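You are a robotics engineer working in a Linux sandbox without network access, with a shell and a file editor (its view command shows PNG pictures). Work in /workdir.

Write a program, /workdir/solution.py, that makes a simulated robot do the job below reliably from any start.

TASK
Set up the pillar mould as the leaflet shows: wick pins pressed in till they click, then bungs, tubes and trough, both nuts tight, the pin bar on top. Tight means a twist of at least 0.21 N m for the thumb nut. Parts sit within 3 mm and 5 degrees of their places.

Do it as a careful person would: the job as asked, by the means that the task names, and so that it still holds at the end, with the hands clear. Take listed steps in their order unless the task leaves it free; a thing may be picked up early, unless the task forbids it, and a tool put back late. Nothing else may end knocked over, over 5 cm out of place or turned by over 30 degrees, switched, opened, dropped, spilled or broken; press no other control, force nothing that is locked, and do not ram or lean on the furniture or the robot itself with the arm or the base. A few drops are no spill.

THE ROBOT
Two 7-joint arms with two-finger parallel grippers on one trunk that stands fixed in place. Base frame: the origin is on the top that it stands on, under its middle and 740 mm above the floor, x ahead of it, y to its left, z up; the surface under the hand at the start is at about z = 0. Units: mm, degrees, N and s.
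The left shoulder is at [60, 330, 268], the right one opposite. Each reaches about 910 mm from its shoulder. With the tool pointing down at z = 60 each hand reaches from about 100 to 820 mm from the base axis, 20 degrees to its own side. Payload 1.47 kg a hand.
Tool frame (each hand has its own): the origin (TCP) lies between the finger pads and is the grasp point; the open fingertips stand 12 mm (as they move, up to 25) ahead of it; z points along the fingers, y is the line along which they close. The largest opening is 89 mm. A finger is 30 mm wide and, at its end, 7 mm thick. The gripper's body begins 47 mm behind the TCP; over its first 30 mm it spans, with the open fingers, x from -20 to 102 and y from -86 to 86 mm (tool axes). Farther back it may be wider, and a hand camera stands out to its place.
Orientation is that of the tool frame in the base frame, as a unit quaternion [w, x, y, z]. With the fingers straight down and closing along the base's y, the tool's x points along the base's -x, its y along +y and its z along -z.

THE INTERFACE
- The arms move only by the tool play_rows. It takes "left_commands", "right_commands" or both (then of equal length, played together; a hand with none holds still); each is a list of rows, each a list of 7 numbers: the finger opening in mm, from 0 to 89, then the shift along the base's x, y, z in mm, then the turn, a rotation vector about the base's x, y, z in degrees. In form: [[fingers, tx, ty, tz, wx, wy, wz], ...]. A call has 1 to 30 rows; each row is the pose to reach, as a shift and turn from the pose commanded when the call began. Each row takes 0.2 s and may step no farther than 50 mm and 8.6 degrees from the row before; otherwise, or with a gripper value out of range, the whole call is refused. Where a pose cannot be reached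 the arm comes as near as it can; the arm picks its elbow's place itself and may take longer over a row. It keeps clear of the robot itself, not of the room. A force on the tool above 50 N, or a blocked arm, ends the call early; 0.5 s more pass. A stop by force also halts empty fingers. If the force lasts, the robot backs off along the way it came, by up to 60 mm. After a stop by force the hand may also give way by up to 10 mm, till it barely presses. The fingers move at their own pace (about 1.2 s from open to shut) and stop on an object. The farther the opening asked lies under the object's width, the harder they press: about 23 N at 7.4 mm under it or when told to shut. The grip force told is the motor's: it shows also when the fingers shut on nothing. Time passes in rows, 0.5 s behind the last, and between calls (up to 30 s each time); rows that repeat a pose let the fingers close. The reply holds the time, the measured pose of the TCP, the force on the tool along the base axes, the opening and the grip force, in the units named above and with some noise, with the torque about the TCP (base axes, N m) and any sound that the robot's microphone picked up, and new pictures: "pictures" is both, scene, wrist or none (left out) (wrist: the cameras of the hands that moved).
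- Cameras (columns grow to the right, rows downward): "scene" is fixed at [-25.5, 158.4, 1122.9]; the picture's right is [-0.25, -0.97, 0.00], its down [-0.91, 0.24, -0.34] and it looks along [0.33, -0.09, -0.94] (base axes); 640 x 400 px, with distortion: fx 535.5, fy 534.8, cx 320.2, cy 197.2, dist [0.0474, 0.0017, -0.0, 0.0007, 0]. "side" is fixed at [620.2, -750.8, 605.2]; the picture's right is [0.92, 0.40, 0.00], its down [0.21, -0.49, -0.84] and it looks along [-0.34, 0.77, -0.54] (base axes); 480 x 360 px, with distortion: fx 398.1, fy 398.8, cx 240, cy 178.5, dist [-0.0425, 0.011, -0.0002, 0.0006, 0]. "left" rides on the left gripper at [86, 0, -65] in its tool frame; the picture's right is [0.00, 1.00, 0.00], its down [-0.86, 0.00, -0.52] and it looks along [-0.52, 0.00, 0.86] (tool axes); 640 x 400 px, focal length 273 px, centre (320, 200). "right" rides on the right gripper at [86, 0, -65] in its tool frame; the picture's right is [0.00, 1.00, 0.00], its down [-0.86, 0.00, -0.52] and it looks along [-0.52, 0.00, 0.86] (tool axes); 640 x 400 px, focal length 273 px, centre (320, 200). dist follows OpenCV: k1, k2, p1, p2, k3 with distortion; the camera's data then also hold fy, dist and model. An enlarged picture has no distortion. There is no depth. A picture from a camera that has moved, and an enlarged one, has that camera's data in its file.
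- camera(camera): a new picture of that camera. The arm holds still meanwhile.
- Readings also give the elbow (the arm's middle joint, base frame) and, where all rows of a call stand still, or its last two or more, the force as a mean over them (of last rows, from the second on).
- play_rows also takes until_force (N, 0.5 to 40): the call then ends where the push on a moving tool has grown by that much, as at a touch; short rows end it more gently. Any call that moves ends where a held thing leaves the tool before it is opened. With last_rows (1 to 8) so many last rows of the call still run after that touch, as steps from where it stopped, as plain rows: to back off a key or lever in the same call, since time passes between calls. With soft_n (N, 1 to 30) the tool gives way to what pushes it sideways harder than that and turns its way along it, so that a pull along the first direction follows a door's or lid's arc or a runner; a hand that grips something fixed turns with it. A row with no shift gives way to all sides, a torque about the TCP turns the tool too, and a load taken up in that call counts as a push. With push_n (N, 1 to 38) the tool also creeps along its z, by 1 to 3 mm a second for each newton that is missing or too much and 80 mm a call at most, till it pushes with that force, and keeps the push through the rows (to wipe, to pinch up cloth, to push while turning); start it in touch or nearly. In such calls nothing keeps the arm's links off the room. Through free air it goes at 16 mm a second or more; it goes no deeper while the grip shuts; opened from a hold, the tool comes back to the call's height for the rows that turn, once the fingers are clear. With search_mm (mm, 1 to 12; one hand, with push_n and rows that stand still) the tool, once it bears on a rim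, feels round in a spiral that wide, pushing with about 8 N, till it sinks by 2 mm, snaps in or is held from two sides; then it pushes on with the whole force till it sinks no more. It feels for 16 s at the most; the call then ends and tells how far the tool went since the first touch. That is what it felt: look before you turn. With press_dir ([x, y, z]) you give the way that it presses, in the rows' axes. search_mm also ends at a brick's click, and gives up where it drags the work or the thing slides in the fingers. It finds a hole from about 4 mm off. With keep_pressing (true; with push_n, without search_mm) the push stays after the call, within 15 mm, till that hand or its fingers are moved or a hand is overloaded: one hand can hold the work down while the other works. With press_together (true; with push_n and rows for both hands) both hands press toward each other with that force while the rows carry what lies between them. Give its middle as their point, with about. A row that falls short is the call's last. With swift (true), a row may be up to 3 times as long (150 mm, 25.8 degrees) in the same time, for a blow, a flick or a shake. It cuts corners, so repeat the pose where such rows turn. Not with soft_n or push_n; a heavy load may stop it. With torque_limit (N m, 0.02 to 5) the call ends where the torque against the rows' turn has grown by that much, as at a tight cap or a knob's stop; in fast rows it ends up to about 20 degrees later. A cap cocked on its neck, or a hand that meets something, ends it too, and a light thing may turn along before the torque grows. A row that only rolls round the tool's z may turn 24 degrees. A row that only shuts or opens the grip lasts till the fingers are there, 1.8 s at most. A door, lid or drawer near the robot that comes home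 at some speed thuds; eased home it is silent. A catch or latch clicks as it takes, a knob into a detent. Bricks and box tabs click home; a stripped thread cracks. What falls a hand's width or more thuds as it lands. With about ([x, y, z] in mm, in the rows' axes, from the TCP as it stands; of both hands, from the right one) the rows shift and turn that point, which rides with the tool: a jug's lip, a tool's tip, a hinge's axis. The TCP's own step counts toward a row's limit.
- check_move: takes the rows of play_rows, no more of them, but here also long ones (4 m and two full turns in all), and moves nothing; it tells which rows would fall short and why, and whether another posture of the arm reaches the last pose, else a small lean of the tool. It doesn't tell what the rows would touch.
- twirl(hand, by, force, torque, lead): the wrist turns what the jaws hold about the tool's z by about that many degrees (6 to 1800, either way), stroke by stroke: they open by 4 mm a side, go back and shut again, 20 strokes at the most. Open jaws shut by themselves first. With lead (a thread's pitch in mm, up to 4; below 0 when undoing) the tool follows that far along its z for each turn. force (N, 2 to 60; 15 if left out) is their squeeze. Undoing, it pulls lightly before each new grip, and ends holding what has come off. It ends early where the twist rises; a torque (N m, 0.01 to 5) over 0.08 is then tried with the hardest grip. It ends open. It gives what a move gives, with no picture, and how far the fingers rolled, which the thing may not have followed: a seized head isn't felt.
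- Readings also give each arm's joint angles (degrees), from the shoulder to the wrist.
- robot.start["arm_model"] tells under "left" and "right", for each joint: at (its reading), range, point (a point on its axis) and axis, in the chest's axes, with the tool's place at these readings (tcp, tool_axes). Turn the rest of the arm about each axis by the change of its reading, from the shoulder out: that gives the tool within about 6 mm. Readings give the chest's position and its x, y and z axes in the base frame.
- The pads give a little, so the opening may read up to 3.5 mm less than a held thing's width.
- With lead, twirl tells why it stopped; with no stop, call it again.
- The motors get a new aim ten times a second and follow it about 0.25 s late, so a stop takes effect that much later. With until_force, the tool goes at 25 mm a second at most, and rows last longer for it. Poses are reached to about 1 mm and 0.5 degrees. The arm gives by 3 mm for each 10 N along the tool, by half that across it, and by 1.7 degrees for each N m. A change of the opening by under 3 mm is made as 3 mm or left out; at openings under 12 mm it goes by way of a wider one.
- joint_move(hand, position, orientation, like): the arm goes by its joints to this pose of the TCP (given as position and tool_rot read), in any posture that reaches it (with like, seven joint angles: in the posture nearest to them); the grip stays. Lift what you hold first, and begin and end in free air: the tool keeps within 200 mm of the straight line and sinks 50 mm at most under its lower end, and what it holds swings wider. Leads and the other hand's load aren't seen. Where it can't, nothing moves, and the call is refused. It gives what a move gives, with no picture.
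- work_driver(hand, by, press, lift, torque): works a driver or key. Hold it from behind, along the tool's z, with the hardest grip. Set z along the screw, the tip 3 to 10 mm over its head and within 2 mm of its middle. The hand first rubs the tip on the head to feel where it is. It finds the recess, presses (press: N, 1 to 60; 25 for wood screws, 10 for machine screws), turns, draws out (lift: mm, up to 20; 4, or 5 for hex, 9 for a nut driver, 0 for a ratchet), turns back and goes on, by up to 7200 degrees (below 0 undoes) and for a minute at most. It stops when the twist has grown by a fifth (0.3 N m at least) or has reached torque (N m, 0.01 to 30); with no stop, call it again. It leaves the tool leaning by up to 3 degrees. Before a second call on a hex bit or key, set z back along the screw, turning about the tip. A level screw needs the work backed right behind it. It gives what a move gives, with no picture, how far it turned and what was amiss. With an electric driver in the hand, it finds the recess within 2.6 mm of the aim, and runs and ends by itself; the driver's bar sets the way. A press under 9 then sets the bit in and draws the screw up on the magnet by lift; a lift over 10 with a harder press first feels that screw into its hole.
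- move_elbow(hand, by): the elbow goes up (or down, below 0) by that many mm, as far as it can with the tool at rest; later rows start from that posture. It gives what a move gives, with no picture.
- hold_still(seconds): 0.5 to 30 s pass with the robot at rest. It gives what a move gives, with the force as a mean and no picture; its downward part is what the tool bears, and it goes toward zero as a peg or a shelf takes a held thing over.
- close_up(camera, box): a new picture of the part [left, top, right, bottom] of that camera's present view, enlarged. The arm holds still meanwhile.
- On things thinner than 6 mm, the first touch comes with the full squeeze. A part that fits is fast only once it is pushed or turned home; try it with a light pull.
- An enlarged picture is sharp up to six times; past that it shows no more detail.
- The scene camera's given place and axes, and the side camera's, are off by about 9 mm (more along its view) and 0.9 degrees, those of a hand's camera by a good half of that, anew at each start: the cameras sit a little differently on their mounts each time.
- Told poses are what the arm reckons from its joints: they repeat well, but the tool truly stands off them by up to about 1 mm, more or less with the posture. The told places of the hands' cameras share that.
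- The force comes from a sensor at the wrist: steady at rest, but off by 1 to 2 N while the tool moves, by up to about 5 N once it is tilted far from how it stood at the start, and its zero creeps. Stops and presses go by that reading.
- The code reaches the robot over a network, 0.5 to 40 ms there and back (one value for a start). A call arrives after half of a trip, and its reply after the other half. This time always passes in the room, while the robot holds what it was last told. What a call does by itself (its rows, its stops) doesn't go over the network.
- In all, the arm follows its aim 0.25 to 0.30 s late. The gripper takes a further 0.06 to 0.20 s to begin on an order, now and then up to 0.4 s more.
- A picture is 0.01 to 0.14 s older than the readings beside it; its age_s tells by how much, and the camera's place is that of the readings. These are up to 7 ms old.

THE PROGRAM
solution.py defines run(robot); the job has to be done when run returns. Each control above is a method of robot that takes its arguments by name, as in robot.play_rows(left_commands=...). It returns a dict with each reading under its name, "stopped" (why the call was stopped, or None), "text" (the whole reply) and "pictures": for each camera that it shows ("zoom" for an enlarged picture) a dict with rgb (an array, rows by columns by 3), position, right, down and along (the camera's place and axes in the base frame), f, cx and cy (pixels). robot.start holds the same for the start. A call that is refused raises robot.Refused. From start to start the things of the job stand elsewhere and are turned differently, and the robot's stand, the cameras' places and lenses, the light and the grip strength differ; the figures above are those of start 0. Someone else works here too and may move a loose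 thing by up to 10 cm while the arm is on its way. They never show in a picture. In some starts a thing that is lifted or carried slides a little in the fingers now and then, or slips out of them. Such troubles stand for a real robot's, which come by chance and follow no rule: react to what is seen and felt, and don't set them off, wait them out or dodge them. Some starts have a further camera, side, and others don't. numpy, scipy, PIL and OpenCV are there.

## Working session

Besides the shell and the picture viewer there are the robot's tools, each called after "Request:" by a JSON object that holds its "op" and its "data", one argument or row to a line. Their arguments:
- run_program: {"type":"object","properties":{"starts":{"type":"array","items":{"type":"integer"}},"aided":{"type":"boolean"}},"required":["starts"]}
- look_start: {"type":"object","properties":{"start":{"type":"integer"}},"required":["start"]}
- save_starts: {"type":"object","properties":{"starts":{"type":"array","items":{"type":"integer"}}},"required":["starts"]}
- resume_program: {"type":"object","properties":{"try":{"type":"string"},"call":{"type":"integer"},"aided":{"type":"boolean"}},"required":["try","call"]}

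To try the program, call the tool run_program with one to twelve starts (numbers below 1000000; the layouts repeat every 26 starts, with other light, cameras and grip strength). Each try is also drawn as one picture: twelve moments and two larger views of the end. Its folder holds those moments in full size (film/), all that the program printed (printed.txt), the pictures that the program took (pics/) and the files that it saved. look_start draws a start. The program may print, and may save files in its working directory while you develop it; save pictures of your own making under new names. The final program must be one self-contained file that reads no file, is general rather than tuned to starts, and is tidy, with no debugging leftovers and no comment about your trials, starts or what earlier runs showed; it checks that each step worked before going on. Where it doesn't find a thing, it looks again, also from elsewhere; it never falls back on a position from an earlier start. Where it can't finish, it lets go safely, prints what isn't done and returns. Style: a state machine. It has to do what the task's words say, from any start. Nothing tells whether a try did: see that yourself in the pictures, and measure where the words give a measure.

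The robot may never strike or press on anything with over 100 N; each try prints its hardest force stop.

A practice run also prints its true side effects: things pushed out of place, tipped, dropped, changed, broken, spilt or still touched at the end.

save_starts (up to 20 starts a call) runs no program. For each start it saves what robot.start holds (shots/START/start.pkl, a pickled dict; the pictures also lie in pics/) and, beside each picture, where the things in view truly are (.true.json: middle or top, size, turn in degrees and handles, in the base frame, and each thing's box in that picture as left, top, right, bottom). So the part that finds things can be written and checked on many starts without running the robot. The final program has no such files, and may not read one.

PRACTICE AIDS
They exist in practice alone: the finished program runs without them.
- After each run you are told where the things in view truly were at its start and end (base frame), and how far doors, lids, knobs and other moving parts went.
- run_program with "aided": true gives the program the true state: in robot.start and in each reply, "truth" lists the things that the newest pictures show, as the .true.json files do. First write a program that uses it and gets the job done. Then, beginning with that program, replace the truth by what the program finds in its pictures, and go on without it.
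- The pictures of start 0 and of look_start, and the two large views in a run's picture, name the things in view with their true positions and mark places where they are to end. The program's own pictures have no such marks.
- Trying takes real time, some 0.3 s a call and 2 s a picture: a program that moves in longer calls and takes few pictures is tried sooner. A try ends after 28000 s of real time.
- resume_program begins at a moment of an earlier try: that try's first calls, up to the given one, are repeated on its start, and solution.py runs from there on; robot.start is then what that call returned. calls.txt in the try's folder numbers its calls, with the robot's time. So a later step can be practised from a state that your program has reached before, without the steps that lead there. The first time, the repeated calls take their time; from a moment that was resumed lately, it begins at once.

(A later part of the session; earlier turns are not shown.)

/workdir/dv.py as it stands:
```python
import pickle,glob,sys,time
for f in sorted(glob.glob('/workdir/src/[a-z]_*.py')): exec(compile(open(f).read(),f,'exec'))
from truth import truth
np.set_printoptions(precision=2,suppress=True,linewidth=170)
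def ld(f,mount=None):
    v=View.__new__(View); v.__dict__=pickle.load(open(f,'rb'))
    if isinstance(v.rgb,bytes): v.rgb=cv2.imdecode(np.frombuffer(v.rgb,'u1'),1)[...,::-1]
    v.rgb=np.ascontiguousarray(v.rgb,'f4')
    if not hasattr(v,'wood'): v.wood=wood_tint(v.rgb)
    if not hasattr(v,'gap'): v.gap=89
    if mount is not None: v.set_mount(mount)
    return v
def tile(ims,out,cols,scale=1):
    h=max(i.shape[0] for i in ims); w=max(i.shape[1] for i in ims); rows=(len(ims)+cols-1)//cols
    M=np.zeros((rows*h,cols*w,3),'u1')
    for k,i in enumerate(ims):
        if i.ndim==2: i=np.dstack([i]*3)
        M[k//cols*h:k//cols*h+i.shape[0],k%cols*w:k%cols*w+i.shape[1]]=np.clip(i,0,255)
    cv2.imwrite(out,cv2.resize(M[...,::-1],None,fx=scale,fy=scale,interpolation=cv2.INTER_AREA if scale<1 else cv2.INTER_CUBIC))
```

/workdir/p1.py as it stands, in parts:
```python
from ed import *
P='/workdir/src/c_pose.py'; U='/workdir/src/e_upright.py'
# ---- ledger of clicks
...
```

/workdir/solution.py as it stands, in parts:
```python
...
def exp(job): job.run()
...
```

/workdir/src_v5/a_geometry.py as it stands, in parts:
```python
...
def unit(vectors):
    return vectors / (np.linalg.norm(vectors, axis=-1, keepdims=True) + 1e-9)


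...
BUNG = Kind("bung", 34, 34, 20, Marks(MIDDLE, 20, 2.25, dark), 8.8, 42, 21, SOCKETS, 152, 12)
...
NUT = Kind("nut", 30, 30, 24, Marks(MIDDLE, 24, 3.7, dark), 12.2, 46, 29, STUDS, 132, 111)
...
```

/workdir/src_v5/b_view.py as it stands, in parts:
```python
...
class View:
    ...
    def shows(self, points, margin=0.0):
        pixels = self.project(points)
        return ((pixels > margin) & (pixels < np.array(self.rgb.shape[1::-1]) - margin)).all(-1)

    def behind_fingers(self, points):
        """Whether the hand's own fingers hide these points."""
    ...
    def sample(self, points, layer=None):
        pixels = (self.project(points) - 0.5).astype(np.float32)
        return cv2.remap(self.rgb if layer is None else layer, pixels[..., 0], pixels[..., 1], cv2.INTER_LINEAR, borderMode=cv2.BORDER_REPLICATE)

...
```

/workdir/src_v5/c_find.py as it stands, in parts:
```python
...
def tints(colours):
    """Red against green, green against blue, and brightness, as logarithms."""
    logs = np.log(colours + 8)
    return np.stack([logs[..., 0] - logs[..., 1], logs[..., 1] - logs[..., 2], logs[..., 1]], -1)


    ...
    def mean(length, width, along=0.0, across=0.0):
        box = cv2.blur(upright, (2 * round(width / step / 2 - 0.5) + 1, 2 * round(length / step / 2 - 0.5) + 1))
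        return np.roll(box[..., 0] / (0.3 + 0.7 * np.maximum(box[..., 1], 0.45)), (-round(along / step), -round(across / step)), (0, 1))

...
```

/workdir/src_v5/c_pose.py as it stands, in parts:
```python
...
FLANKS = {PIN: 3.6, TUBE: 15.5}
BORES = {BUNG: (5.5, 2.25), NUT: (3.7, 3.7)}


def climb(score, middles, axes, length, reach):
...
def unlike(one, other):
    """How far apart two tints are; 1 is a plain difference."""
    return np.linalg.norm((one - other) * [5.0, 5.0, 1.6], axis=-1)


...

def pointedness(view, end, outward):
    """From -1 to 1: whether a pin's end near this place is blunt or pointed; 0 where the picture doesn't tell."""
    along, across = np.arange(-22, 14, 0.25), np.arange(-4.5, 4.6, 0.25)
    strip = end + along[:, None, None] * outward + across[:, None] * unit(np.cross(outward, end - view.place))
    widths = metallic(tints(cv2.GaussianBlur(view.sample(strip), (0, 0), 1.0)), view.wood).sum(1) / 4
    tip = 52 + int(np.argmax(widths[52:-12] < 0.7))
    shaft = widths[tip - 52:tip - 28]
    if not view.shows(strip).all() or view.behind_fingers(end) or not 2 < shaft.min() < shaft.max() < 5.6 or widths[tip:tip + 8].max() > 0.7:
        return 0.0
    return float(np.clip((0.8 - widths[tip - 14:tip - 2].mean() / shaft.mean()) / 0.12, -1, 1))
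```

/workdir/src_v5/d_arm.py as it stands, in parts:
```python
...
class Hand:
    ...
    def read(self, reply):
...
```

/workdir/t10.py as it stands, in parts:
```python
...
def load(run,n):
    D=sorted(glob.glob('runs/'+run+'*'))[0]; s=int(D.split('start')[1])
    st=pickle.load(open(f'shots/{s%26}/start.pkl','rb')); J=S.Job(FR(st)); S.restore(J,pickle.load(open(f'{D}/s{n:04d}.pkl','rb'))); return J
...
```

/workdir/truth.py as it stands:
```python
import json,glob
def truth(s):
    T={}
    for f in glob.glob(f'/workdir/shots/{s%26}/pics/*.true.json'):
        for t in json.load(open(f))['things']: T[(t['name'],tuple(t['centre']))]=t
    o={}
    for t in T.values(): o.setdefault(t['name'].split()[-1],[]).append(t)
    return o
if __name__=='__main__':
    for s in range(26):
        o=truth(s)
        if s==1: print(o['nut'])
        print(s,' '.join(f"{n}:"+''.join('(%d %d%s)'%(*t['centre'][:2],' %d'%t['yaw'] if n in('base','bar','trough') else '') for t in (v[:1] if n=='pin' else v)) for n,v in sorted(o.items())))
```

View /workdir/m.png

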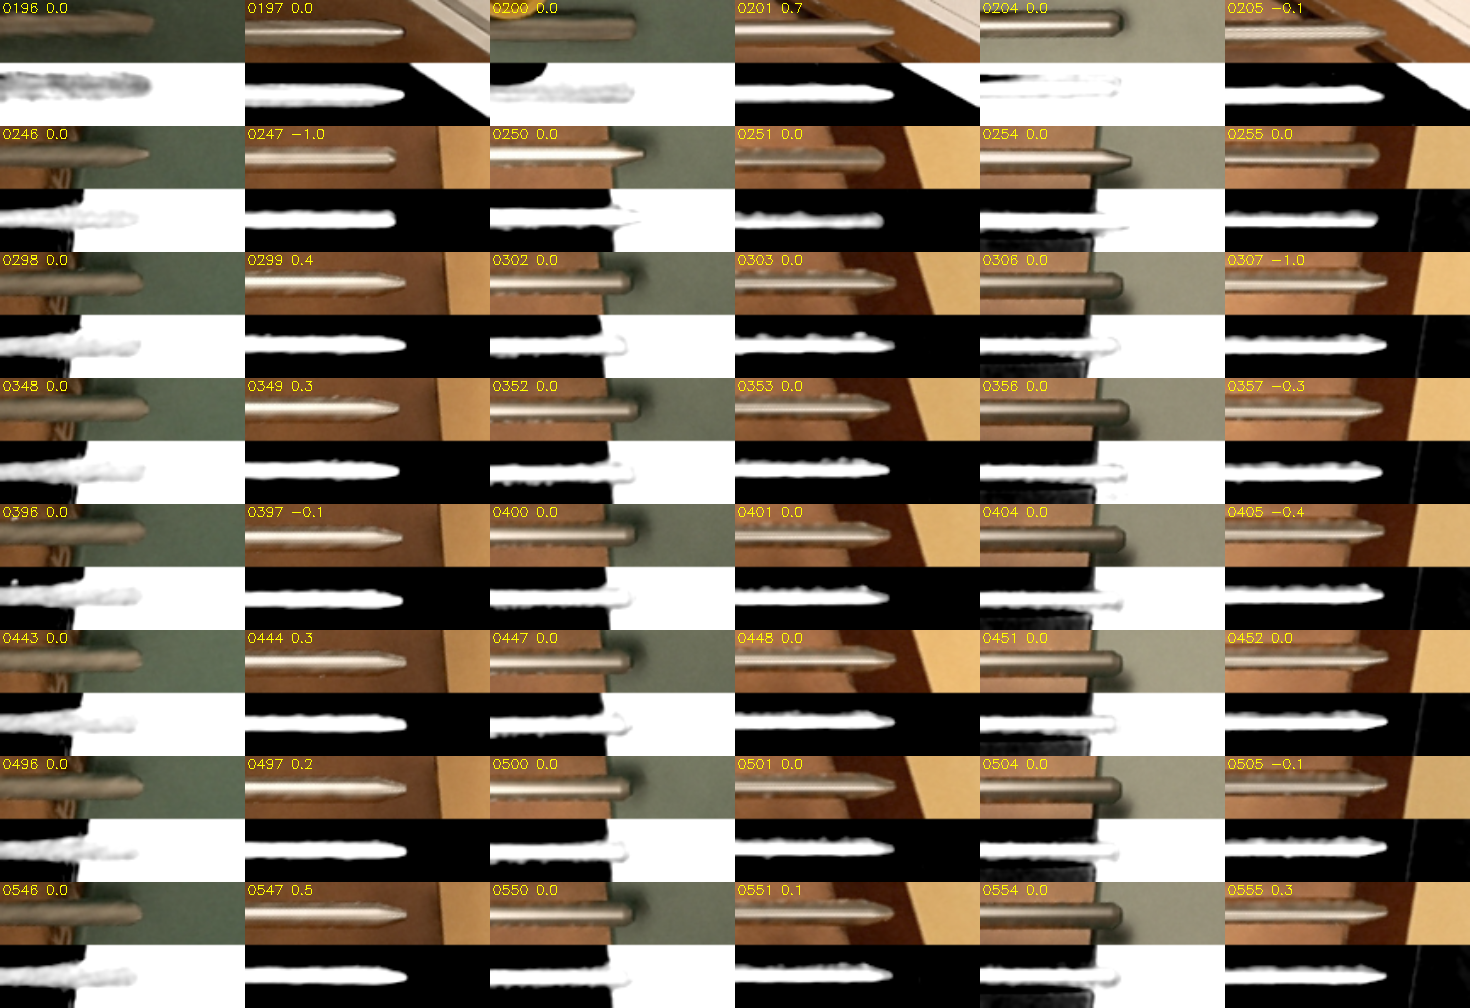

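```bash
cd /workdir && cat > t51.py <<'E'
from dv import *
import os
if not os.path.exists('pt.pkl'):
    fs=sorted(glob.glob('runs/*/e[0-9][0-9][0-9][0-9].pkl')); S=[]
    for f in fs:
        e,o=pickle.load(open(f,'rb')); v=ld(f[:-9]+'v'+f[-8:])
        along, across = np.arange(-22, 14, 0.25), np.arange(-7, 7.1, 0.25)
        strip = e + along[:, None, None] * o + across[:, None] * unit(np.cross(o, e - v.place))
        S.append(dict(f=f,e=e,o=o,c=v.sample(strip),ok=v.shows(strip).all() and not v.behind_fingers(e),old=pointedness(v,e,o),wood=v.wood))
    pickle.dump(S,open('pt.pkl','wb'))
S=pickle.load(open('pt.pkl','rb'))
def new(s,I=6,O=11,th=0.5):
    tint=tints(cv2.GaussianBlur(s['c'],(0,0),1.0))
    con=lambda a,b: np.tanh(unlike(np.roll(tint,-a,1),np.roll(tint,-b,1)))
    lanes=np.array([np.minimum(con(0,O),con(0,-O)),con(I,O),con(-I,-O)])
    shaft=np.median(lanes[:,20:68],1)
    k=18+shaft.sum(0)[18:-18].argmax()
    stops=np.cumsum(lanes[:,50:,k]-th*shaft[:,k,None],1).argmax(1)/4-9.5
    return stops,shaft[:,k],k
# rounds
R=[];
for s in S:
    if R and R[-1][0]['f'][:-9]==s['f'][:-9] and int(s['f'][-8:-4])-int(R[-1][-1]['f'][-8:-4])<9 and len(R[-1])<6: R[-1].append(s)
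    else: R.append([s])
def val(s,**k):
    st,sh,_=new(s,**k)
    if not s['ok'] or sh.min()<0.2 or abs(st[0])>7: return 0
    t=st[0]-st[1:].max()
    return float(np.clip((t-1.5)/1.0,-1,1)) if -1.5<t<6 else 0
if __name__=='__main__':
  for r in R:
    sg=[np.sign(s['o']@r[0]['o']) for s in r]
    print(r[0]['f'][5:22],r[0]['f'][-8:-4],'old %5.1f new %5.1f'%(sum(g*s['old'] for g,s in zip(sg,r))/2,sum(g*val(s) for g,s in zip(sg,r))/2),' '.join('%4.1f'%(new(s)[0][0]-new(s)[0][1:].max()) for s in r[::2]),'|',' '.join('%4.1f'%(new(s)[0][0]-new(s)[0][1:].max()) for s in r[1::2]))
E
timeout 200 python3 t51.py | cut -c1-100 | awk '{printf "%s%s", $0, (NR%2?"   ||  ":"\n")}'
```

```text
045_start59/e0585 0585 old   0.2 new  -1.0  0.8  0.0  0.8 |  1.0  0.5  2.8   ||  045_start59/e0624 0624 old  -0.4 new  -1.4  1.2  0.0  0.8 |  3.0  0.0  2.2
046_start54/e0132 0132 old  -0.8 new  -0.5 -1.5  0.0 -0.2 |  0.2  1.0  2.0   ||  046_start54/e0171 0171 old  -1.5 new  -2.0  0.0  0.0 -0.2 |  2.8 -11.2 -9.0
046_start54/e0230 0230 old   2.1 new   2.0  1.5  2.5  1.8 |  0.8  0.5  0.0   ||  046_start54/e0314 0314 old   0.9 new   1.4  1.8  1.5  0.0 |  0.0  0.5  1.0
046_start54/e0367 0367 old   2.2 new   2.2  1.5  3.0  2.2 |  0.5  0.8  0.5   ||  046_start54/e0454 0454 old  -2.8 new  -2.1  0.2  0.8  0.8 |  2.2  1.5  3.2
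046_start54/e0512 0512 old   2.2 new   1.9  2.0  2.8  1.2 |  0.8  0.8  0.0   ||  046_start54/e0568 0568 old   2.7 new   1.9  1.5  3.0  1.5 |  0.8  0.2  0.2
049_start70/e0160 0160 old   0.0 new   0.2  0.2  1.0  0.0 |  0.2  0.2  1.5   ||  049_start70/e0209 0209 old  -1.7 new  -1.4  1.2 -0.2  0.2 |  2.5 -0.5  2.0
049_start70/e0248 0248 old  -1.2 new  -1.1  0.8 -0.8 -0.2 |  1.0 -0.2  2.5   ||  049_start70/e0290 0290 old  -1.4 new  -1.2  0.2  0.0  0.0 |  3.0 -0.2  1.0
049_start70/e0333 0333 old  -1.5 new  -1.8  0.2  0.5  0.0 |  2.2  0.0  2.2   ||  049_start70/e0477 0477 old   0.0 new  -0.5  0.2 -5.2  0.5 |  0.0  0.0 -0.5
049_start70/e0517 0517 old   0.0 new   0.0  0.2 -5.5 -0.5 | -0.5  0.0  0.0   ||  049_start70/e0562 0562 old   0.0 new   0.0  0.2 -5.0 -1.0 |  0.0  0.0  0.0
049_start70/e0602 0602 old   0.0 new   0.0 -0.8 -5.2 -0.8 |  0.0  0.0 -0.5   ||  049_start70/e0647 0647 old   0.0 new   0.0  0.5 -5.2 -0.8 |  0.0  0.0  0.0
049_start70/e0692 0692 old   0.0 new   0.0 -9.2 -5.2 -5.0 |  0.0  0.0 -4.2   ||  049_start70/e0741 0741 old   0.0 new  -0.5  0.5 -5.0  0.2 |  0.0  0.0  0.0
049_start70/e0781 0781 old   0.0 new   0.0  0.5 -5.5 -4.8 |  0.0  0.0  0.0   ||  049_start70/e0835 0835 old   0.0 new   0.0 -9.5 -5.5 -0.8 |  0.0  0.0 -19.2
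049_start70/e0874 0874 old   0.0 new   0.5 -11.5  0.0  0.0 |  0.0 -1.0 -2.5   ||  049_start70/e0919 0919 old   0.0 new   0.5  0.0  0.0  0.0 |  0.0 -1.2 -2.8
049_start70/e0962 0962 old   0.0 new   0.0 -0.5 -6.8  0.0 | -1.8  0.0 -1.8   ||  049_start70/e1002 1002 old   0.0 new   0.5 -0.8  0.0  0.0 |  0.0 -1.0  1.0
049_start70/e1051 1051 old   0.0 new   0.0 -10.0 -4.8 -1.8 | -2.8  0.0 -0.5   ||  051_start81/e0177 0177 old  -0.5 new  -0.1  0.0  0.2  0.5 |  0.8  0.0 -0.5
051_start81/e0222 0222 old  -0.6 new  -0.2  1.0 -13.5  0.5 |  2.5  0.0 -0.2   ||  051_start81/e0267 0267 old  -0.9 new  -0.1  1.0 -13.0  0.0 |  2.2  0.0  0.2
051_start81/e0309 0309 old  -0.6 new   0.0  0.8 -6.8 -0.2 |  1.8  0.0  0.0   ||  051_start81/e0354 0354 old  -1.7 new  -0.4  0.2  0.2 -14.0 |  2.2  0.0  0.2
051_start81/e0396 0396 old  -1.7 new   0.0 -0.2 12.8 14.0 |  2.5  0.0  0.2   ||  051_start81/e0436 0436 old  -1.1 new  -0.6  0.0  0.0  0.8 |  2.5 -2.0  1.8
051_start81/e0476 0476 old  -1.1 new  -0.5 -10.5  0.0  0.0 |  3.0 -14.0 -4.2   ||  051_start85/e0167 0167 old  -0.8 new  -0.9  0.8  0.2  0.5 |  1.8  0.5  1.2
051_start85/e0218 0218 old  -2.8 new  -2.2  0.5  0.8  0.2 |  2.5  2.0  1.8   ||  051_start88/e0243 0243 old  -1.1 new  -1.5 -1.0  0.2  0.2 |  0.2 -12.8  2.8
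051_start88/e0285 0285 old   0.1 new  -1.4  0.8  0.2 -0.2 | -5.0 -6.0 -4.8   ||  051_start88/e0327 0327 old  -0.5 new   0.0 -18.8 -15.5 -16.5 |  0.0  0.0  0.0
051_start88/e0387 0387 old   0.0 new   0.0  0.0  0.0  0.0 | -12.2 11.2 -13.8   ||  051_start88/e0437 0437 old   0.0 new   0.0  0.0  0.0  0.0 | -13.0 -4.8 -13.2
051_start88/e0487 0487 old   0.0 new   0.5  0.0  0.0  0.0 | -1.2 -15.8 -14.2   ||  051_start88/e0534 0534 old   0.0 new   0.0 -5.2  0.0  0.0 | -1.8 -15.5 -13.8
051_start88/e0581 0581 old   0.5 new   0.0 -5.8  0.0  0.0 | -11.8 -15.5 -13.8   ||  051_start88/e0630 0630 old   0.0 new   0.0  0.0  0.0  0.0 | -11.5 -15.8 -13.2
051_start88/e0680 0680 old   0.5 new   0.0  0.0  0.0  0.0 | -12.5 11.2 -14.2   ||  051_start88/e0726 0726 old   0.0 new   0.0 -3.2  0.0  0.0 | -12.5 11.0 -14.5
051_start88/e0775 0775 old  -0.4 new   0.0 -14.2 -15.5 -15.5 |  0.0  0.0  0.0   ||  051_start88/e0826 0826 old  -0.5 new   0.0 -1.8 -14.0 -15.2 |  0.0  0.0  0.0
051_start88/e0875 0875 old   0.0 new  -0.5  0.0 -13.2 -14.8 |  0.0  0.0  0.0   ||  051_start88/e0925 0925 old   0.0 new   0.0 -3.2  0.0  0.0 | -1.5 -15.5 -12.5
051_start88/e0971 0971 old   0.0 new   0.0 -2.2  0.0  0.0 | -11.5 -15.5 -13.5   ||  051_start88/e1017 1017 old   0.0 new  -0.5 -0.5 -13.8 -15.2 |  0.0  0.0  0.0
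051_start88/e1066 1066 old   0.0 new   0.0  0.0  0.0  0.0 |  0.0  0.0  0.0   ||  051_start88/e1112 1112 old   0.0 new   0.0  0.0  0.0  0.0 | -11.5 -15.2 -13.2
051_start88/e1181 1181 old   0.0 new   0.0 -2.5  0.0  0.0 | -7.0 -7.8 -6.8   ||  051_start88/e1262 1262 old  -1.4 new  -1.5 -0.5  0.2  0.5 | -13.8 -11.0 -13.5
051_start88/e1304 1304 old   0.3 new  -1.0 -10.0  0.0  0.0 | -8.5 -6.8 -4.8   ||  051_start88/e1346 1346 old  -0.6 new  -1.5  0.0  0.2  0.5 | -12.2 -8.2 -3.8
051_start88/e1388 1388 old  -0.3 new  -1.5  0.2  0.2  0.5 | -8.0 -8.5  3.8   ||  051_start90/e0104 0104 old  -0.5 new  -0.1  0.0 -2.2  2.2 | -5.0 -14.2 -12.2
051_start90/e0153 0153 old   2.3 new   1.0  1.0 -2.2  2.0 |  0.2 -0.2 -3.2   ||  051_start90/e0302 0302 old   0.0 new  -1.0  0.5  0.2  0.2 |  1.0  0.2  2.0
051_start90/e0354 0354 old   1.0 new   0.5  1.8  0.2  2.2 |  0.8  0.2  2.2   ||  051_start90/e0406 0406 old   0.9 new   0.9  2.5  1.5 -0.8 |  0.5  0.8 -3.0
051_start90/e0456 0456 old   0.8 new   1.0  2.2  1.8 -0.5 |  0.5  0.5 -2.8   ||  051_start90/e0507 0507 old   1.0 new   2.0  2.2  2.0  3.0 |  0.5  0.8 -1.5
051_start90/e0557 0557 old   1.0 new   0.8  1.8  0.5  2.0 |  0.5  0.8 -1.5   ||  051_start90/e0608 0608 old   0.4 new   1.2  1.8  1.8  1.8 |  0.5  0.8 -1.8
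051_start90/e0658 0658 old   1.0 new   0.5  2.0  1.8 -0.5 |  0.8  1.0 -1.5   ||  051_start90/e0713 0713 old  -0.6 new  -0.6  1.0  0.2 -1.0 |  1.0  0.8 -4.5
053_start81/e0059 0059 old  -1.0 new  -1.4  0.8 -0.2  0.0 |  2.8  0.2 -3.8   ||  053_start81/e0111 0111 old  -2.1 new  -0.4  1.0  0.5  0.2 |  1.5  1.2  0.2
053_start81/e0161 0161 old  -2.8 new  -0.8  0.0  0.2  0.5 |  1.8  1.0  1.2   ||  054_start108/e016 0161 old   0.0 new  -1.0  0.0 -0.2  1.0 | -9.0 -5.5  1.0
054_start108/e021 0214 old   1.7 new   1.1  2.8  0.8  0.5 |  0.5  0.5 -0.2   ||  054_start108/e027 0270 old  -1.0 new  -2.8  0.0  0.2  0.0 |  3.2  2.5  2.0
054_start108/e045 0453 old  -0.7 new  -1.1  0.5  0.5  0.8 |  2.0  0.5 -8.2   ||  054_start108/e051 0510 old  -2.7 new  -2.4  0.5  0.5  0.2 |  2.0  2.2  2.0
054_start110/e025 0251 old   0.0 new  -0.2  0.5  0.5 -1.0 |  0.8  0.8  0.2   ||  054_start110/e029 0291 old   0.0 new  -1.4  0.5  0.5  0.8 | -14.0  0.0  0.0
054_start110/e034 0342 old   0.0 new  -0.4  0.0  0.0  0.2 |  0.8  0.8  0.8   ||  054_start110/e039 0394 old  -1.1 new  -0.9  1.2 -2.2 -3.0 |  1.5  2.5  2.0
054_start110/e045 0450 old   0.9 new   1.4  2.8  1.0 -2.5 |  1.0  0.5  0.8   ||  054_start110/e070 0704 old   0.0 new   0.0  9.5  0.0  0.0 |  0.8 -6.8 -9.5
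054_start110/e105 1051 old   0.0 new   0.0 11.0  0.0  0.0 | -8.8 -4.2 -6.5   ||  054_start110/e115 1157 old   0.0 new   0.0 -11.0 -9.5 -18.8 | -3.5 -3.2  1.0
054_start110/e120 1208 old   0.0 new   0.0 14.5  0.0  0.0 | -10.5 -4.0 -5.2   ||  054_start110/e125 1259 old   0.0 new   0.0 12.5  0.0  0.0 |  0.0 -0.8 -13.0
054_start110/e139 1391 old   0.0 new   0.0 13.0  0.0  0.0 | -4.0  0.0 -12.5   ||  054_start115/e019 0195 old   0.8 new  -1.1  0.8  0.8  0.8 |  0.0  0.0 -2.2
054_start115/e024 0247 old  -2.7 new  -1.8  0.5  0.5  0.2 |  2.0  1.2  1.8   ||  054_start117/e019 0196 old  -0.3 new  -1.5  0.5  0.2  0.5 | 12.2 -5.0 -5.2
054_start117/e024 0246 old   0.5 new   1.1  3.0  1.5  1.8 |  0.5 -5.0 -4.8   ||  054_start117/e029 0298 old   0.3 new  -0.8  0.8 -1.8 -0.5 |  1.2 -4.8 -5.0
054_start117/e034 0348 old  -0.0 new  -1.4  0.8 -2.2 -0.8 |  3.2 -4.2 -4.5   ||  054_start117/e039 0396 old   0.2 new  -1.4  0.8  0.2  0.5 |  1.5 -4.8 -4.5
054_start117/e044 0443 old  -0.1 new  -1.8  0.8  0.2  0.8 |  2.5 -4.2 -4.8   ||  054_start117/e049 0496 old  -0.1 new  -1.4  0.8  0.5  0.5 |  2.5 -0.8 -3.5
054_start117/e054 0546 old  -0.4 new   0.0  0.8 -2.0  0.8 |  1.0 -3.8 -0.5   ||  054_start117/e059 0595 old   0.0 new   0.8  1.8  1.5  0.2 |  1.0  0.8 -1.0
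054_start117/e064 0643 old   0.5 new   1.4  2.2  1.5  0.2 |  0.5  0.0 -1.0   ||  054_start117/e069 0693 old  -0.1 new  -1.2  0.8 -2.5  0.5 |  2.2 -2.8 -4.2
054_start117/e074 0743 old  -0.1 new  -1.1  1.0 -0.5  0.8 |  1.5 -3.2 -4.2   ||  054_start117/e078 0788 old  -0.1 new  -1.0  0.8  0.5  1.0 |  1.2 -6.0 -5.0
054_start117/e084 0840 old  -0.6 new  -0.6  0.8 -2.8  0.5 |  1.0 -2.8 -4.2   ||  
```

```bash
cd /workdir && cat > t52.py <<'E'
from t51 import *
pick=[0,1,2,4,5,10,11,12,15,27,28,31,35,37,57,58,61,63,65,71,73,74,76,78,79,80,81,82,83,89,90,91,92,93,98,99]
ims=[]
for i in pick:
    r=R[i]
    for s in r[::2]+r[1::2]+[r[0]]*(6-len(r)):
        im=(255*(s['c'][16:,6:-6].transpose(1,0,2)/255)**0.8).astype('u1').copy()
        cv2.putText(im,str(i) if s is r[0] else '',(2,10),0,0.4,(255,255,0),1); ims.append(im)
tile(ims,'m.png',12,1.05)
E
timeout 100 python3 t52.py
```

```text
(no output)
```

View /workdir/m.png

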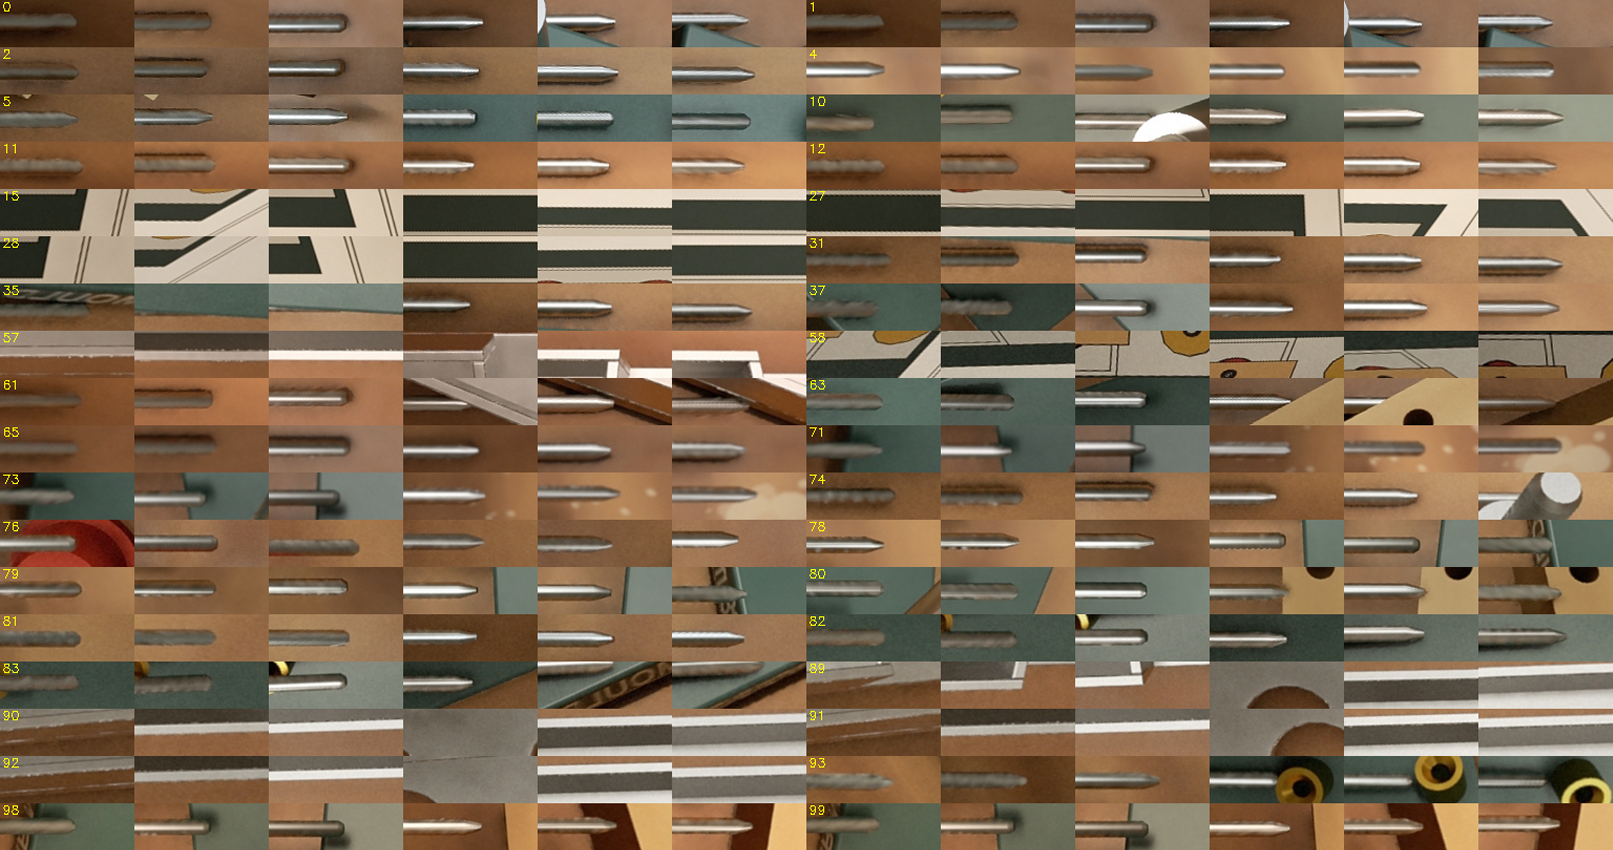

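```bash
cd /workdir && cat > t53.py <<'E'
from t51 import *
def conv(s,sig=1.3,W=14,c0=14,wd=8):
    tint=tints(cv2.GaussianBlur(s['c'],(0,0),sig))*[5,5,1.6]
    gs,ga=np.gradient(tint,axis=(0,1))
    J=np.array([(gs*gs).sum(-1),(gs*ga).sum(-1),(ga*ga).sum(-1)])
    e=np.sqrt(np.median(J[2,16:64],0))
    k=18+int(np.argmax([np.minimum(e[i-9:i-4].max(),e[i+5:i+10].max())+e[i-9:i+10].mean()-e[[i-13,i+13]].mean() for i in range(18,len(e)-18)]))
    out=[];par=[]
    for w in (1,-1):
        ss,sa,aa=gaussian_filter(J[:,:,k+w*np.arange(1,11)].sum(-1),(0,1))
        th=w*np.degrees(0.5*np.arctan2(2*sa,aa-ss)); sh=np.median(aa[16:64])
        st=np.minimum(np.sqrt(aa/sh)*2,1)
        out.append(np.exp(-0.5*((th-c0)/wd*1.5)**2)*st); par.append(np.exp(-0.5*(th/6)**2)*st)
    run=lambda a,n: np.convolve(np.mean(a,0),np.ones(n)/n,'same')
    cone=run(out,W)[52:112]; p=run(par,24)
    return cone.max(),p[28:60].mean(),p[118:132].mean(),k
if __name__=='__main__':
  for i,r in enumerate(R):
    if 15<=i<=29 or 42<=i<=59 or 88<=i<=93: continue
    print(i,r[0]['f'][5:17],' '.join('%2d/%d%d'%(100*conv(s)[0],9.9*conv(s)[1],9.9*conv(s)[2]) for s in r[::2]),'|',' '.join('%2d/%d%d'%(100*conv(s)[0],9.9*conv(s)[1],9.9*conv(s)[2]) for s in r[1::2]))
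E
timeout 200 python3 t53.py | cut -c1-100 | awk '{printf "%s%s", $0, (NR%2?"   ||  ":"\n")}'
```

```text
0 045_start59/ 24/70 30/80 26/90 | 53/80 63/80 50/70   ||  1 045_start59/ 24/80 26/90 23/80 | 51/90 61/80 42/70
2 046_start54/ 37/80 20/90 14/90 | 60/80 63/90 49/90   ||  3 046_start54/ 29/60 33/80 18/90 | 53/90 80/91 61/90
4 046_start54/ 69/90 77/90 63/90 | 20/90 26/90 28/90   ||  5 046_start54/ 56/80 77/80 70/91 | 28/70 28/90 24/90
6 046_start54/ 82/80 83/90 71/90 | 21/90 24/90 19/90   ||  7 046_start54/ 20/90 16/90 21/90 | 58/80 49/90 62/90
8 046_start54/ 76/90 78/90 65/90 | 18/90 18/90 26/90   ||  9 046_start54/ 84/90 79/90 64/90 | 16/90 22/90 27/90
10 049_start70/ 26/80 33/80 24/91 | 63/90 56/90 51/90   ||  11 049_start70/ 21/70 28/80 18/90 | 49/80 56/80 67/80
12 049_start70/ 22/60 23/80 22/90 | 57/80 60/90 61/90   ||  13 049_start70/ 17/80 41/80 31/90 | 65/90 72/80 50/80
14 049_start70/ 24/80 25/80 25/90 | 64/80 71/80 64/80   ||  30 051_start81/ 30/60 22/80 14/90 | 61/80 52/90 62/90
31 051_start81/ 31/60 21/91 14/90 | 56/80 64/90 50/90   ||  32 051_start81/ 42/70 11/84 21/90 | 56/70 56/90 45/90
33 051_start81/ 29/60 14/85 18/91 | 57/70 57/90 50/90   ||  34 051_start81/ 37/70 20/86 11/85 | 53/80 57/90 42/90
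35 051_start81/ 28/73 12/95 10/84 | 60/80 53/90 45/90   ||  36 051_start81/ 46/62 11/96  8/97 | 51/80 16/90 40/90
37 051_start85/ 31/60 29/50 18/90 | 60/80 60/90 41/90   ||  38 051_start85/ 30/90 23/80 23/80 | 75/80 76/90 66/90
39 051_start88/ 20/80 25/90 21/90 | 45/90 54/90 56/90   ||  40 051_start88/ 35/70 40/90 20/90 | 52/80 53/90 38/90
41 051_start88/ 21/64 10/90 19/95 |  5/99  6/99  4/99   ||  60 051_start88/ 21/80 27/90 21/90 | 48/70 57/90 31/90
61 051_start88/ 21/90 21/90 31/90 | 41/80 54/90 40/30   ||  62 051_start88/ 25/80 29/90 17/80 | 38/90 65/90 50/80
63 051_start90/ 27/90 15/80 17/80 | 70/90 19/50 44/90   ||  64 051_start90/ 74/90 46/70 81/80 | 17/90 20/90 14/80
65 051_start90/ 20/80 29/80 12/90 | 46/90 55/90 64/80   ||  66 051_start90/ 67/70 20/80 31/90 | 25/90 21/90 20/90
67 051_start90/ 66/60 56/90 52/90 | 18/90 23/80 18/91   ||  68 051_start90/ 62/60 52/90 47/90 | 24/80 24/80 16/91
69 051_start90/ 61/60 24/90 32/90 | 19/80 18/80 20/91   ||  70 051_start90/ 58/60 17/90 23/90 | 20/90 21/90 19/91
71 051_start90/ 79/60 21/90 34/90 | 18/90 24/80 16/81   ||  72 051_start90/ 81/60 18/90 32/90 | 16/90 24/80 18/91
73 051_start90/ 28/50 35/80 28/80 | 57/90 55/80 58/81   ||  74 053_start81/ 24/50 26/70 29/80 | 52/70 51/80 15/50
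75 053_start81/ 19/80 17/90 24/80 | 66/80 72/80 72/90   ||  76 053_start81/ 19/80 20/90 25/80 | 70/80 70/70 74/80
77 054_start108 42/70 28/80 18/70 | 64/90 54/80 66/90   ||  78 054_start108 58/80 58/70 61/80 | 20/90 16/80  8/70
79 054_start108 26/80 30/80 15/70 | 78/90 51/90  7/60   ||  80 054_start108 16/80 22/70 25/90 | 64/90 49/90 33/70
81 054_start108 25/80 21/80 26/90 | 75/90 64/90 58/90   ||  82 054_start110 22/60 12/70 19/80 | 63/90 69/90 37/80
83 054_start110 20/70 21/60 20/70 | 64/80 38/70 29/70   ||  84 054_start110 30/50 21/10 12/60 | 64/80 70/90 51/90
85 054_start110 32/70 19/90 19/90 | 55/80 60/90 59/90   ||  86 054_start110 74/70 76/90 71/90 | 20/80 13/90 21/90
87 054_start110 34/53 10/88  5/99 | 45/00  9/99  6/99   ||  94 054_start115 19/70 19/70 18/90 | 75/80 64/90 63/90
95 054_start117 40/70 16/80 25/90 | 75/90 64/80 48/80   ||  96 054_start117 61/50 89/80 57/90 | 18/80 22/70 35/80
97 054_start117 25/50 21/80 30/80 | 65/80 68/70 69/80   ||  98 054_start117 15/50 37/70 25/80 | 67/80 68/70 85/80
99 054_start117 16/50 37/80 25/80 | 67/80 53/70 61/70   ||  100 054_start117 18/60 20/80 25/80 | 50/80 66/80 85/80
101 054_start117 28/50 18/80 20/80 | 62/80 72/80 80/70   ||  102 054_start117 18/50 30/90 18/80 | 76/90 74/80 79/80
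103 054_start117 57/80 63/80 64/90 | 18/90 18/80 15/90   ||  104 054_start117 68/80 60/80 73/90 | 26/90 28/80  7/80
105 054_start117 18/50 30/80 26/80 | 73/80 66/80 81/80   ||  106 054_start117 21/50 29/80 32/80 | 55/80 75/80 82/80
107 054_start117 25/60 22/70 25/90 | 31/70 43/80 83/90   ||  108 054_start117 18/50 27/80 23/80 | 80/80 76/70 71/70
```

```bash
cd /workdir && python3 - <<'E'
from ed import *
f='src/c_pose.py'
s=open(f).read()
i=s.index('def pointedness')
s=s[:i]+'''def pointedness(view, end, outward):
    """Whether a pin's edges run together at its end near this place (1) or not (-0.7); 0 where no end shows."""
    along, across = np.arange(-22, 14, 0.25), np.arange(-7, 7.1, 0.25)
    strip = end + along[:, None, None] * outward + across[:, None] * unit(np.cross(outward, end - view.place))
    ahead, aside = np.gradient(tints(cv2.GaussianBlur(view.sample(strip), (0, 0), 1.3)) * TINT_SCALE, axis=(0, 1))
    tensor = np.array([ahead * ahead, ahead * aside, aside * aside]).sum(-1)
    edges = np.sqrt(np.median(tensor[2, 16:64], axis=0))
    middle = max(range(18, len(across) - 18), key=lambda lane: min(edges[lane - 9:lane - 4].max(), edges[lane + 5:lane + 10].max())
                 + edges[lane - 9:lane + 10].mean() - edges[[lane - 13, lane + 13]].mean())
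    tapering = parallel = 0.0
    for side in (1, -1):
        lengthwise, mixed, crosswise = gaussian_filter(tensor[:, :, middle + side * np.arange(1, 11)].sum(-1), (0, 1))
        slant = side * np.degrees(np.arctan2(2 * mixed, crosswise - lengthwise)) / 2
        share = np.minimum(np.sqrt(crosswise / (np.median(crosswise[16:64]) + 1e-9)), 0.5)
        tapering += share * np.exp(-((slant - 14) / 7.5) ** 2)
        parallel += share * np.exp(-(slant / 8.5) ** 2)
    if not view.shows(strip).all() or view.behind_fingers(end) or parallel[24:64].mean() < 0.45 or parallel[112:138].mean() > 0.25:
        return 0.0
    return float(np.clip((np.convolve(tapering, np.ones(14) / 14, "same")[52:112].max() - 0.4) / 0.2, -0.7, 1))
'''
s=s.replace('''    return np.linalg.norm((one - other) * [5.0, 5.0, 1.6], axis=-1)''','''    return np.linalg.norm((one - other) * TINT_SCALE, axis=-1)''')
s=s.replace('''BORES = {BUNG: (5.5, 2.25), NUT: (3.7, 3.7)}
''','''BORES = {BUNG: (5.5, 2.25), NUT: (3.7, 3.7)}
TINT_SCALE = np.array([5.0, 5.0, 1.6])
''')
open(f,'w').write(s)
E
cat > t54.py <<'E'
from t51 import *
for i,r in enumerate(R):
    p=[pointedness(ld(s['f'][:-9]+'v'+s['f'][-8:]),s['e'],s['o']) for s in r]
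    sg=[np.sign(s['o']@r[0]['o']) for s in r]
    print('%d%s:%.1f/%d'%(i,'F' if 15<=i<=29 or 41<=i<=59 or 87<=i<=93 else '',np.dot(p,sg)/2,np.count_nonzero(p)),end='  ')
E
timeout 200 python3 t54.py; cat ed.py
```

```text
0:-2.1/6  1:-1.9/6  2:-2.0/6  3:-2.1/6  4:2.5/6  5:2.3/6  6:2.6/6  7:-2.2/6  8:2.5/6  9:2.5/6  10:-2.0/6  11:-2.1/6  12:-2.5/6  13:-1.8/6  14:-2.5/6  15F:-1.0/3  16F:-1.0/3  17F:-1.0/3  18F:-1.0/3  19F:-1.0/3  20F:-1.0/3  21F:-1.0/3  22F:-1.0/3  23F:-1.0/3  24F:0.9/3  25F:1.0/3  26F:0.0/0  27F:1.0/3  28F:-0.7/2  29F:-2.0/6  30:-2.3/6  31:-2.1/6  32:-1.2/5  33:-1.8/5  34:-0.9/4  35:-1.0/3  36:0.2/4  37:-1.9/6  38:-2.4/6  39:-2.0/6  40:-1.0/6  41F:-0.3/1  42F:0.3/1  43F:0.3/1  44F:0.3/1  45F:0.7/2  46F:0.3/1  47F:0.3/1  48F:0.3/1  49F:0.7/2  50F:-0.9/3  51F:-0.7/2  52F:-0.7/2  53F:0.7/2  54F:0.3/1  55F:-0.7/2  56F:0.0/0  57F:0.3/1  58F:-0.3/3  59F:-1.9/6  60:-1.4/6  61:-1.3/5  62:-1.7/6  63:-1.3/6  64:2.2/6  65:-2.0/6  66:1.0/6  67:2.3/6  68:2.1/6  69:1.0/6  70:0.8/6  71:1.1/6  72:1.0/6  73:-2.0/6  74:-1.2/6  75:-2.5/6  76:-2.5/6  77:-1.9/6  78:2.5/6  79:-1.4/6  80:-1.6/6  81:-2.5/6  82:-2.0/6  83:-1.2/6  84:-1.9/5  85:-2.3/6  86:2.6/6  87F:0.0/0  88F:0.0/0  89F:-0.7/2  90F:0.0/0  91F:0.0/0  92F:0.0/0  93F:2.3/6  94:-2.5/6  95:-1.9/6  96:2.2/6  97:-2.4/6  98:-2.3/6  99:-2.1/6  100:-2.3/6  101:-2.5/6  102:-2.5/6  103:2.5/6  104:2.5/6  105:-2.4/6  106:-2.2/6  107:-1.4/6  108:-2.5/6  def sub(f,a,b,n=1):
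    s=open(f).read(); assert a in s,(f,a); open(f,'w').write(s.replace(a,b) if n==0 else s.replace(a,b,n))
def cut(f,a,b,new):
    s=open(f).read(); i=s.index(a); j=s.index(b,i) if b else len(s); open(f,'w').write(s[:i]+new+s[j:])
A,B,C,D,E,J=['/workdir/src/'+x for x in ('a_geometry.py','b_view.py','c_find.py','d_arm.py','e_room.py','f_job.py')]
```

```bash
cd /workdir && ./brief.sh 054_start115 | cut -c1-240 | tail -22; grep -n -E "check_|PLAN" runs/054_start115*/spy.txt | grep -B1 "fall short" | cut -c1-330 | head -40
```

```text
88: pin -100 l (285 270) T115.0 ppp SNAP@114
117: pin 100 l (288 312) T150.7 T149.2 {out 137.2} T150.5 ppp SNAP@146
149: pin -50 l (286 351) THUD@164 LEFT@164
167: pin -50 l (286 350) {reseat -50.0 hunt} {locate pin [186, 189, 192] 396,33,17/87} {pt 195 0.6} {pt 196 0.0} {pt 199 0.2} {pt 200 0.0} {pt 203 0.8} {pt 204 0.0}
204: pin -50 l (335 4) RELAY T41.1 T54.8 {locate pin [238, 241, 244] 287,335,32/90} {pt 247 -1.0} {pt 248 1.0} {pt 251 -1.0} {pt 252 1.0} {pt 255 -0.9} {pt 256 0.6}
256: pin -50 l (228 366) lean45 T144.9 T145.5 T144.1 {out 133.3} T154.2 T152.3 T152.0 T152.3 T152.2 T152.6 T143.9 {out 133.2} T152.7 T154.0 T145.2 ppp SNAP@313
316: pin -50 l (284 390) T122.4 T123.6 T114.0 {out 102.0} T115.2 ppp SNAP@350
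353: pin 50 l (282 430) T122.8 T123.7 T114.6 {out 102.6} T115.8 ppp SNAP@387
390: bung -100 l (398 280) {slid} THUD@409 LEFT@409 nomark@412 {locate bung [431, 434, 437] 396,46,14/112}
437: bung -100 l (403 39) RELAY T41.5 {locate bung [468, 471, 474] 210,51,14/102}
474: bung -100 r (201 55) RELAY T25.6 {locate bung [512, 515, 519] 211,126,14/111}
519: bung -100 l (208 117) lean-45 RELAY REFUSED@533 THUD@534 LEFT@534 {locate bung [540, 543, 546] NONE} {locate bung [600, 605, 610] 152,339,15/103}
610: bung -100 l (143 339) lean38 SHORT@615
615: bung -100 l (143 339) lean38 chk-short@621
621: bung -100 l (312 511) THUD@645
648: bung -50 l (486 499) THUD@671
674: bung 0 l (156 260) lean30 RELAY T35.6
700: bung 0 l (241 151) [approach->choose]
706: bung 0 l (234 151) THUD@732
735: bung 50 l (12 241) lean40 RELAY chk-short@741 chk-short@742 chk-short@743 [grasp->choose]
743: bung 50 l (12 241) lean40 RELAY chk-short@747 chk-short@748 chk-short@749 [grasp->choose]
749: bung 50 l (12 241) lean38 chk-short@755 END real 2328
802:   # PLAN bung -100.0 left (142.7 338.7 17 -0.2) lean 38 yaw 170 170 room 0.0 spot None real 1340 Shove end 38
809:621 check_ l ["left hand would fall short: row 1, 2 (row 1: the arm would meet the robot's body; short by 176.0 mm and 0.0 degrees; no clear posture reaches the last pose from here)"]
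--
984:   # PLAN bung 50.0 left (12.5 241.0 0 0.0) lean 40.0 yaw 120 135 room 10.0 spot (135.1 75.4 0 90.0) real 1789 Plan end 40
993:741 check_ l ["left hand would fall short: row 2, 3 (row 2: the arm would meet the robot's body; short by 21.0 mm and 0.0 degrees; no clear posture reaches the last pose from here)"]
994:742 check_ l ["left hand would fall short: row 2, 3 (row 2: the arm would meet the robot's body; short by 13.0 mm and 0.0 degrees; no clear posture reaches the last pose from here; it does with the tool turned by [-13.0, -8.0, 0.0] degrees about the base axes)"]
995:743 check_ l ["left hand would fall short: row 2, 3 (row 2: the arm would meet the robot's body; short by 6.0 mm and 0.0 degrees; another posture of the arm reaches the last pose)"]
997:   # PLAN bung 50.0 left (12.5 241.0 0 0.0) lean 40.0 yaw 135 135 room 8.7 spot (135.1 75.4 0 90.0) real 1841 Plan end 40
1004:747 check_ l ["left hand would fall short: row 2, 3 (row 2: the arm would meet the robot's body; short by 31.0 mm and 0.0 degrees; no clear posture reaches the last pose from here)"]
1005:748 check_ l ["left hand would fall short: row 2, 3 (row 2: the arm would meet the robot's body; short by 24.0 mm and 0.0 degrees; no clear posture reaches the last pose from here)"]
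1006:749 check_ l ["left hand would fall short: row 2, 3 (row 2: the arm would meet the robot's body; short by 16.0 mm and 0.0 degrees; no clear posture reaches the last pose from here)"]
1008:   # PLAN bung 50.0 left (12.5 241.0 0 0.0) lean 38 yaw 390 390 room 0.0 spot None real 1878 Shove end 38
1015:755 check_ l ["left hand would fall short: row 1, 2 (row 1: the arm would meet the robot's body; short by 138.0 mm and 0.0 degrees; another posture of the arm reaches the last pose)"]
```

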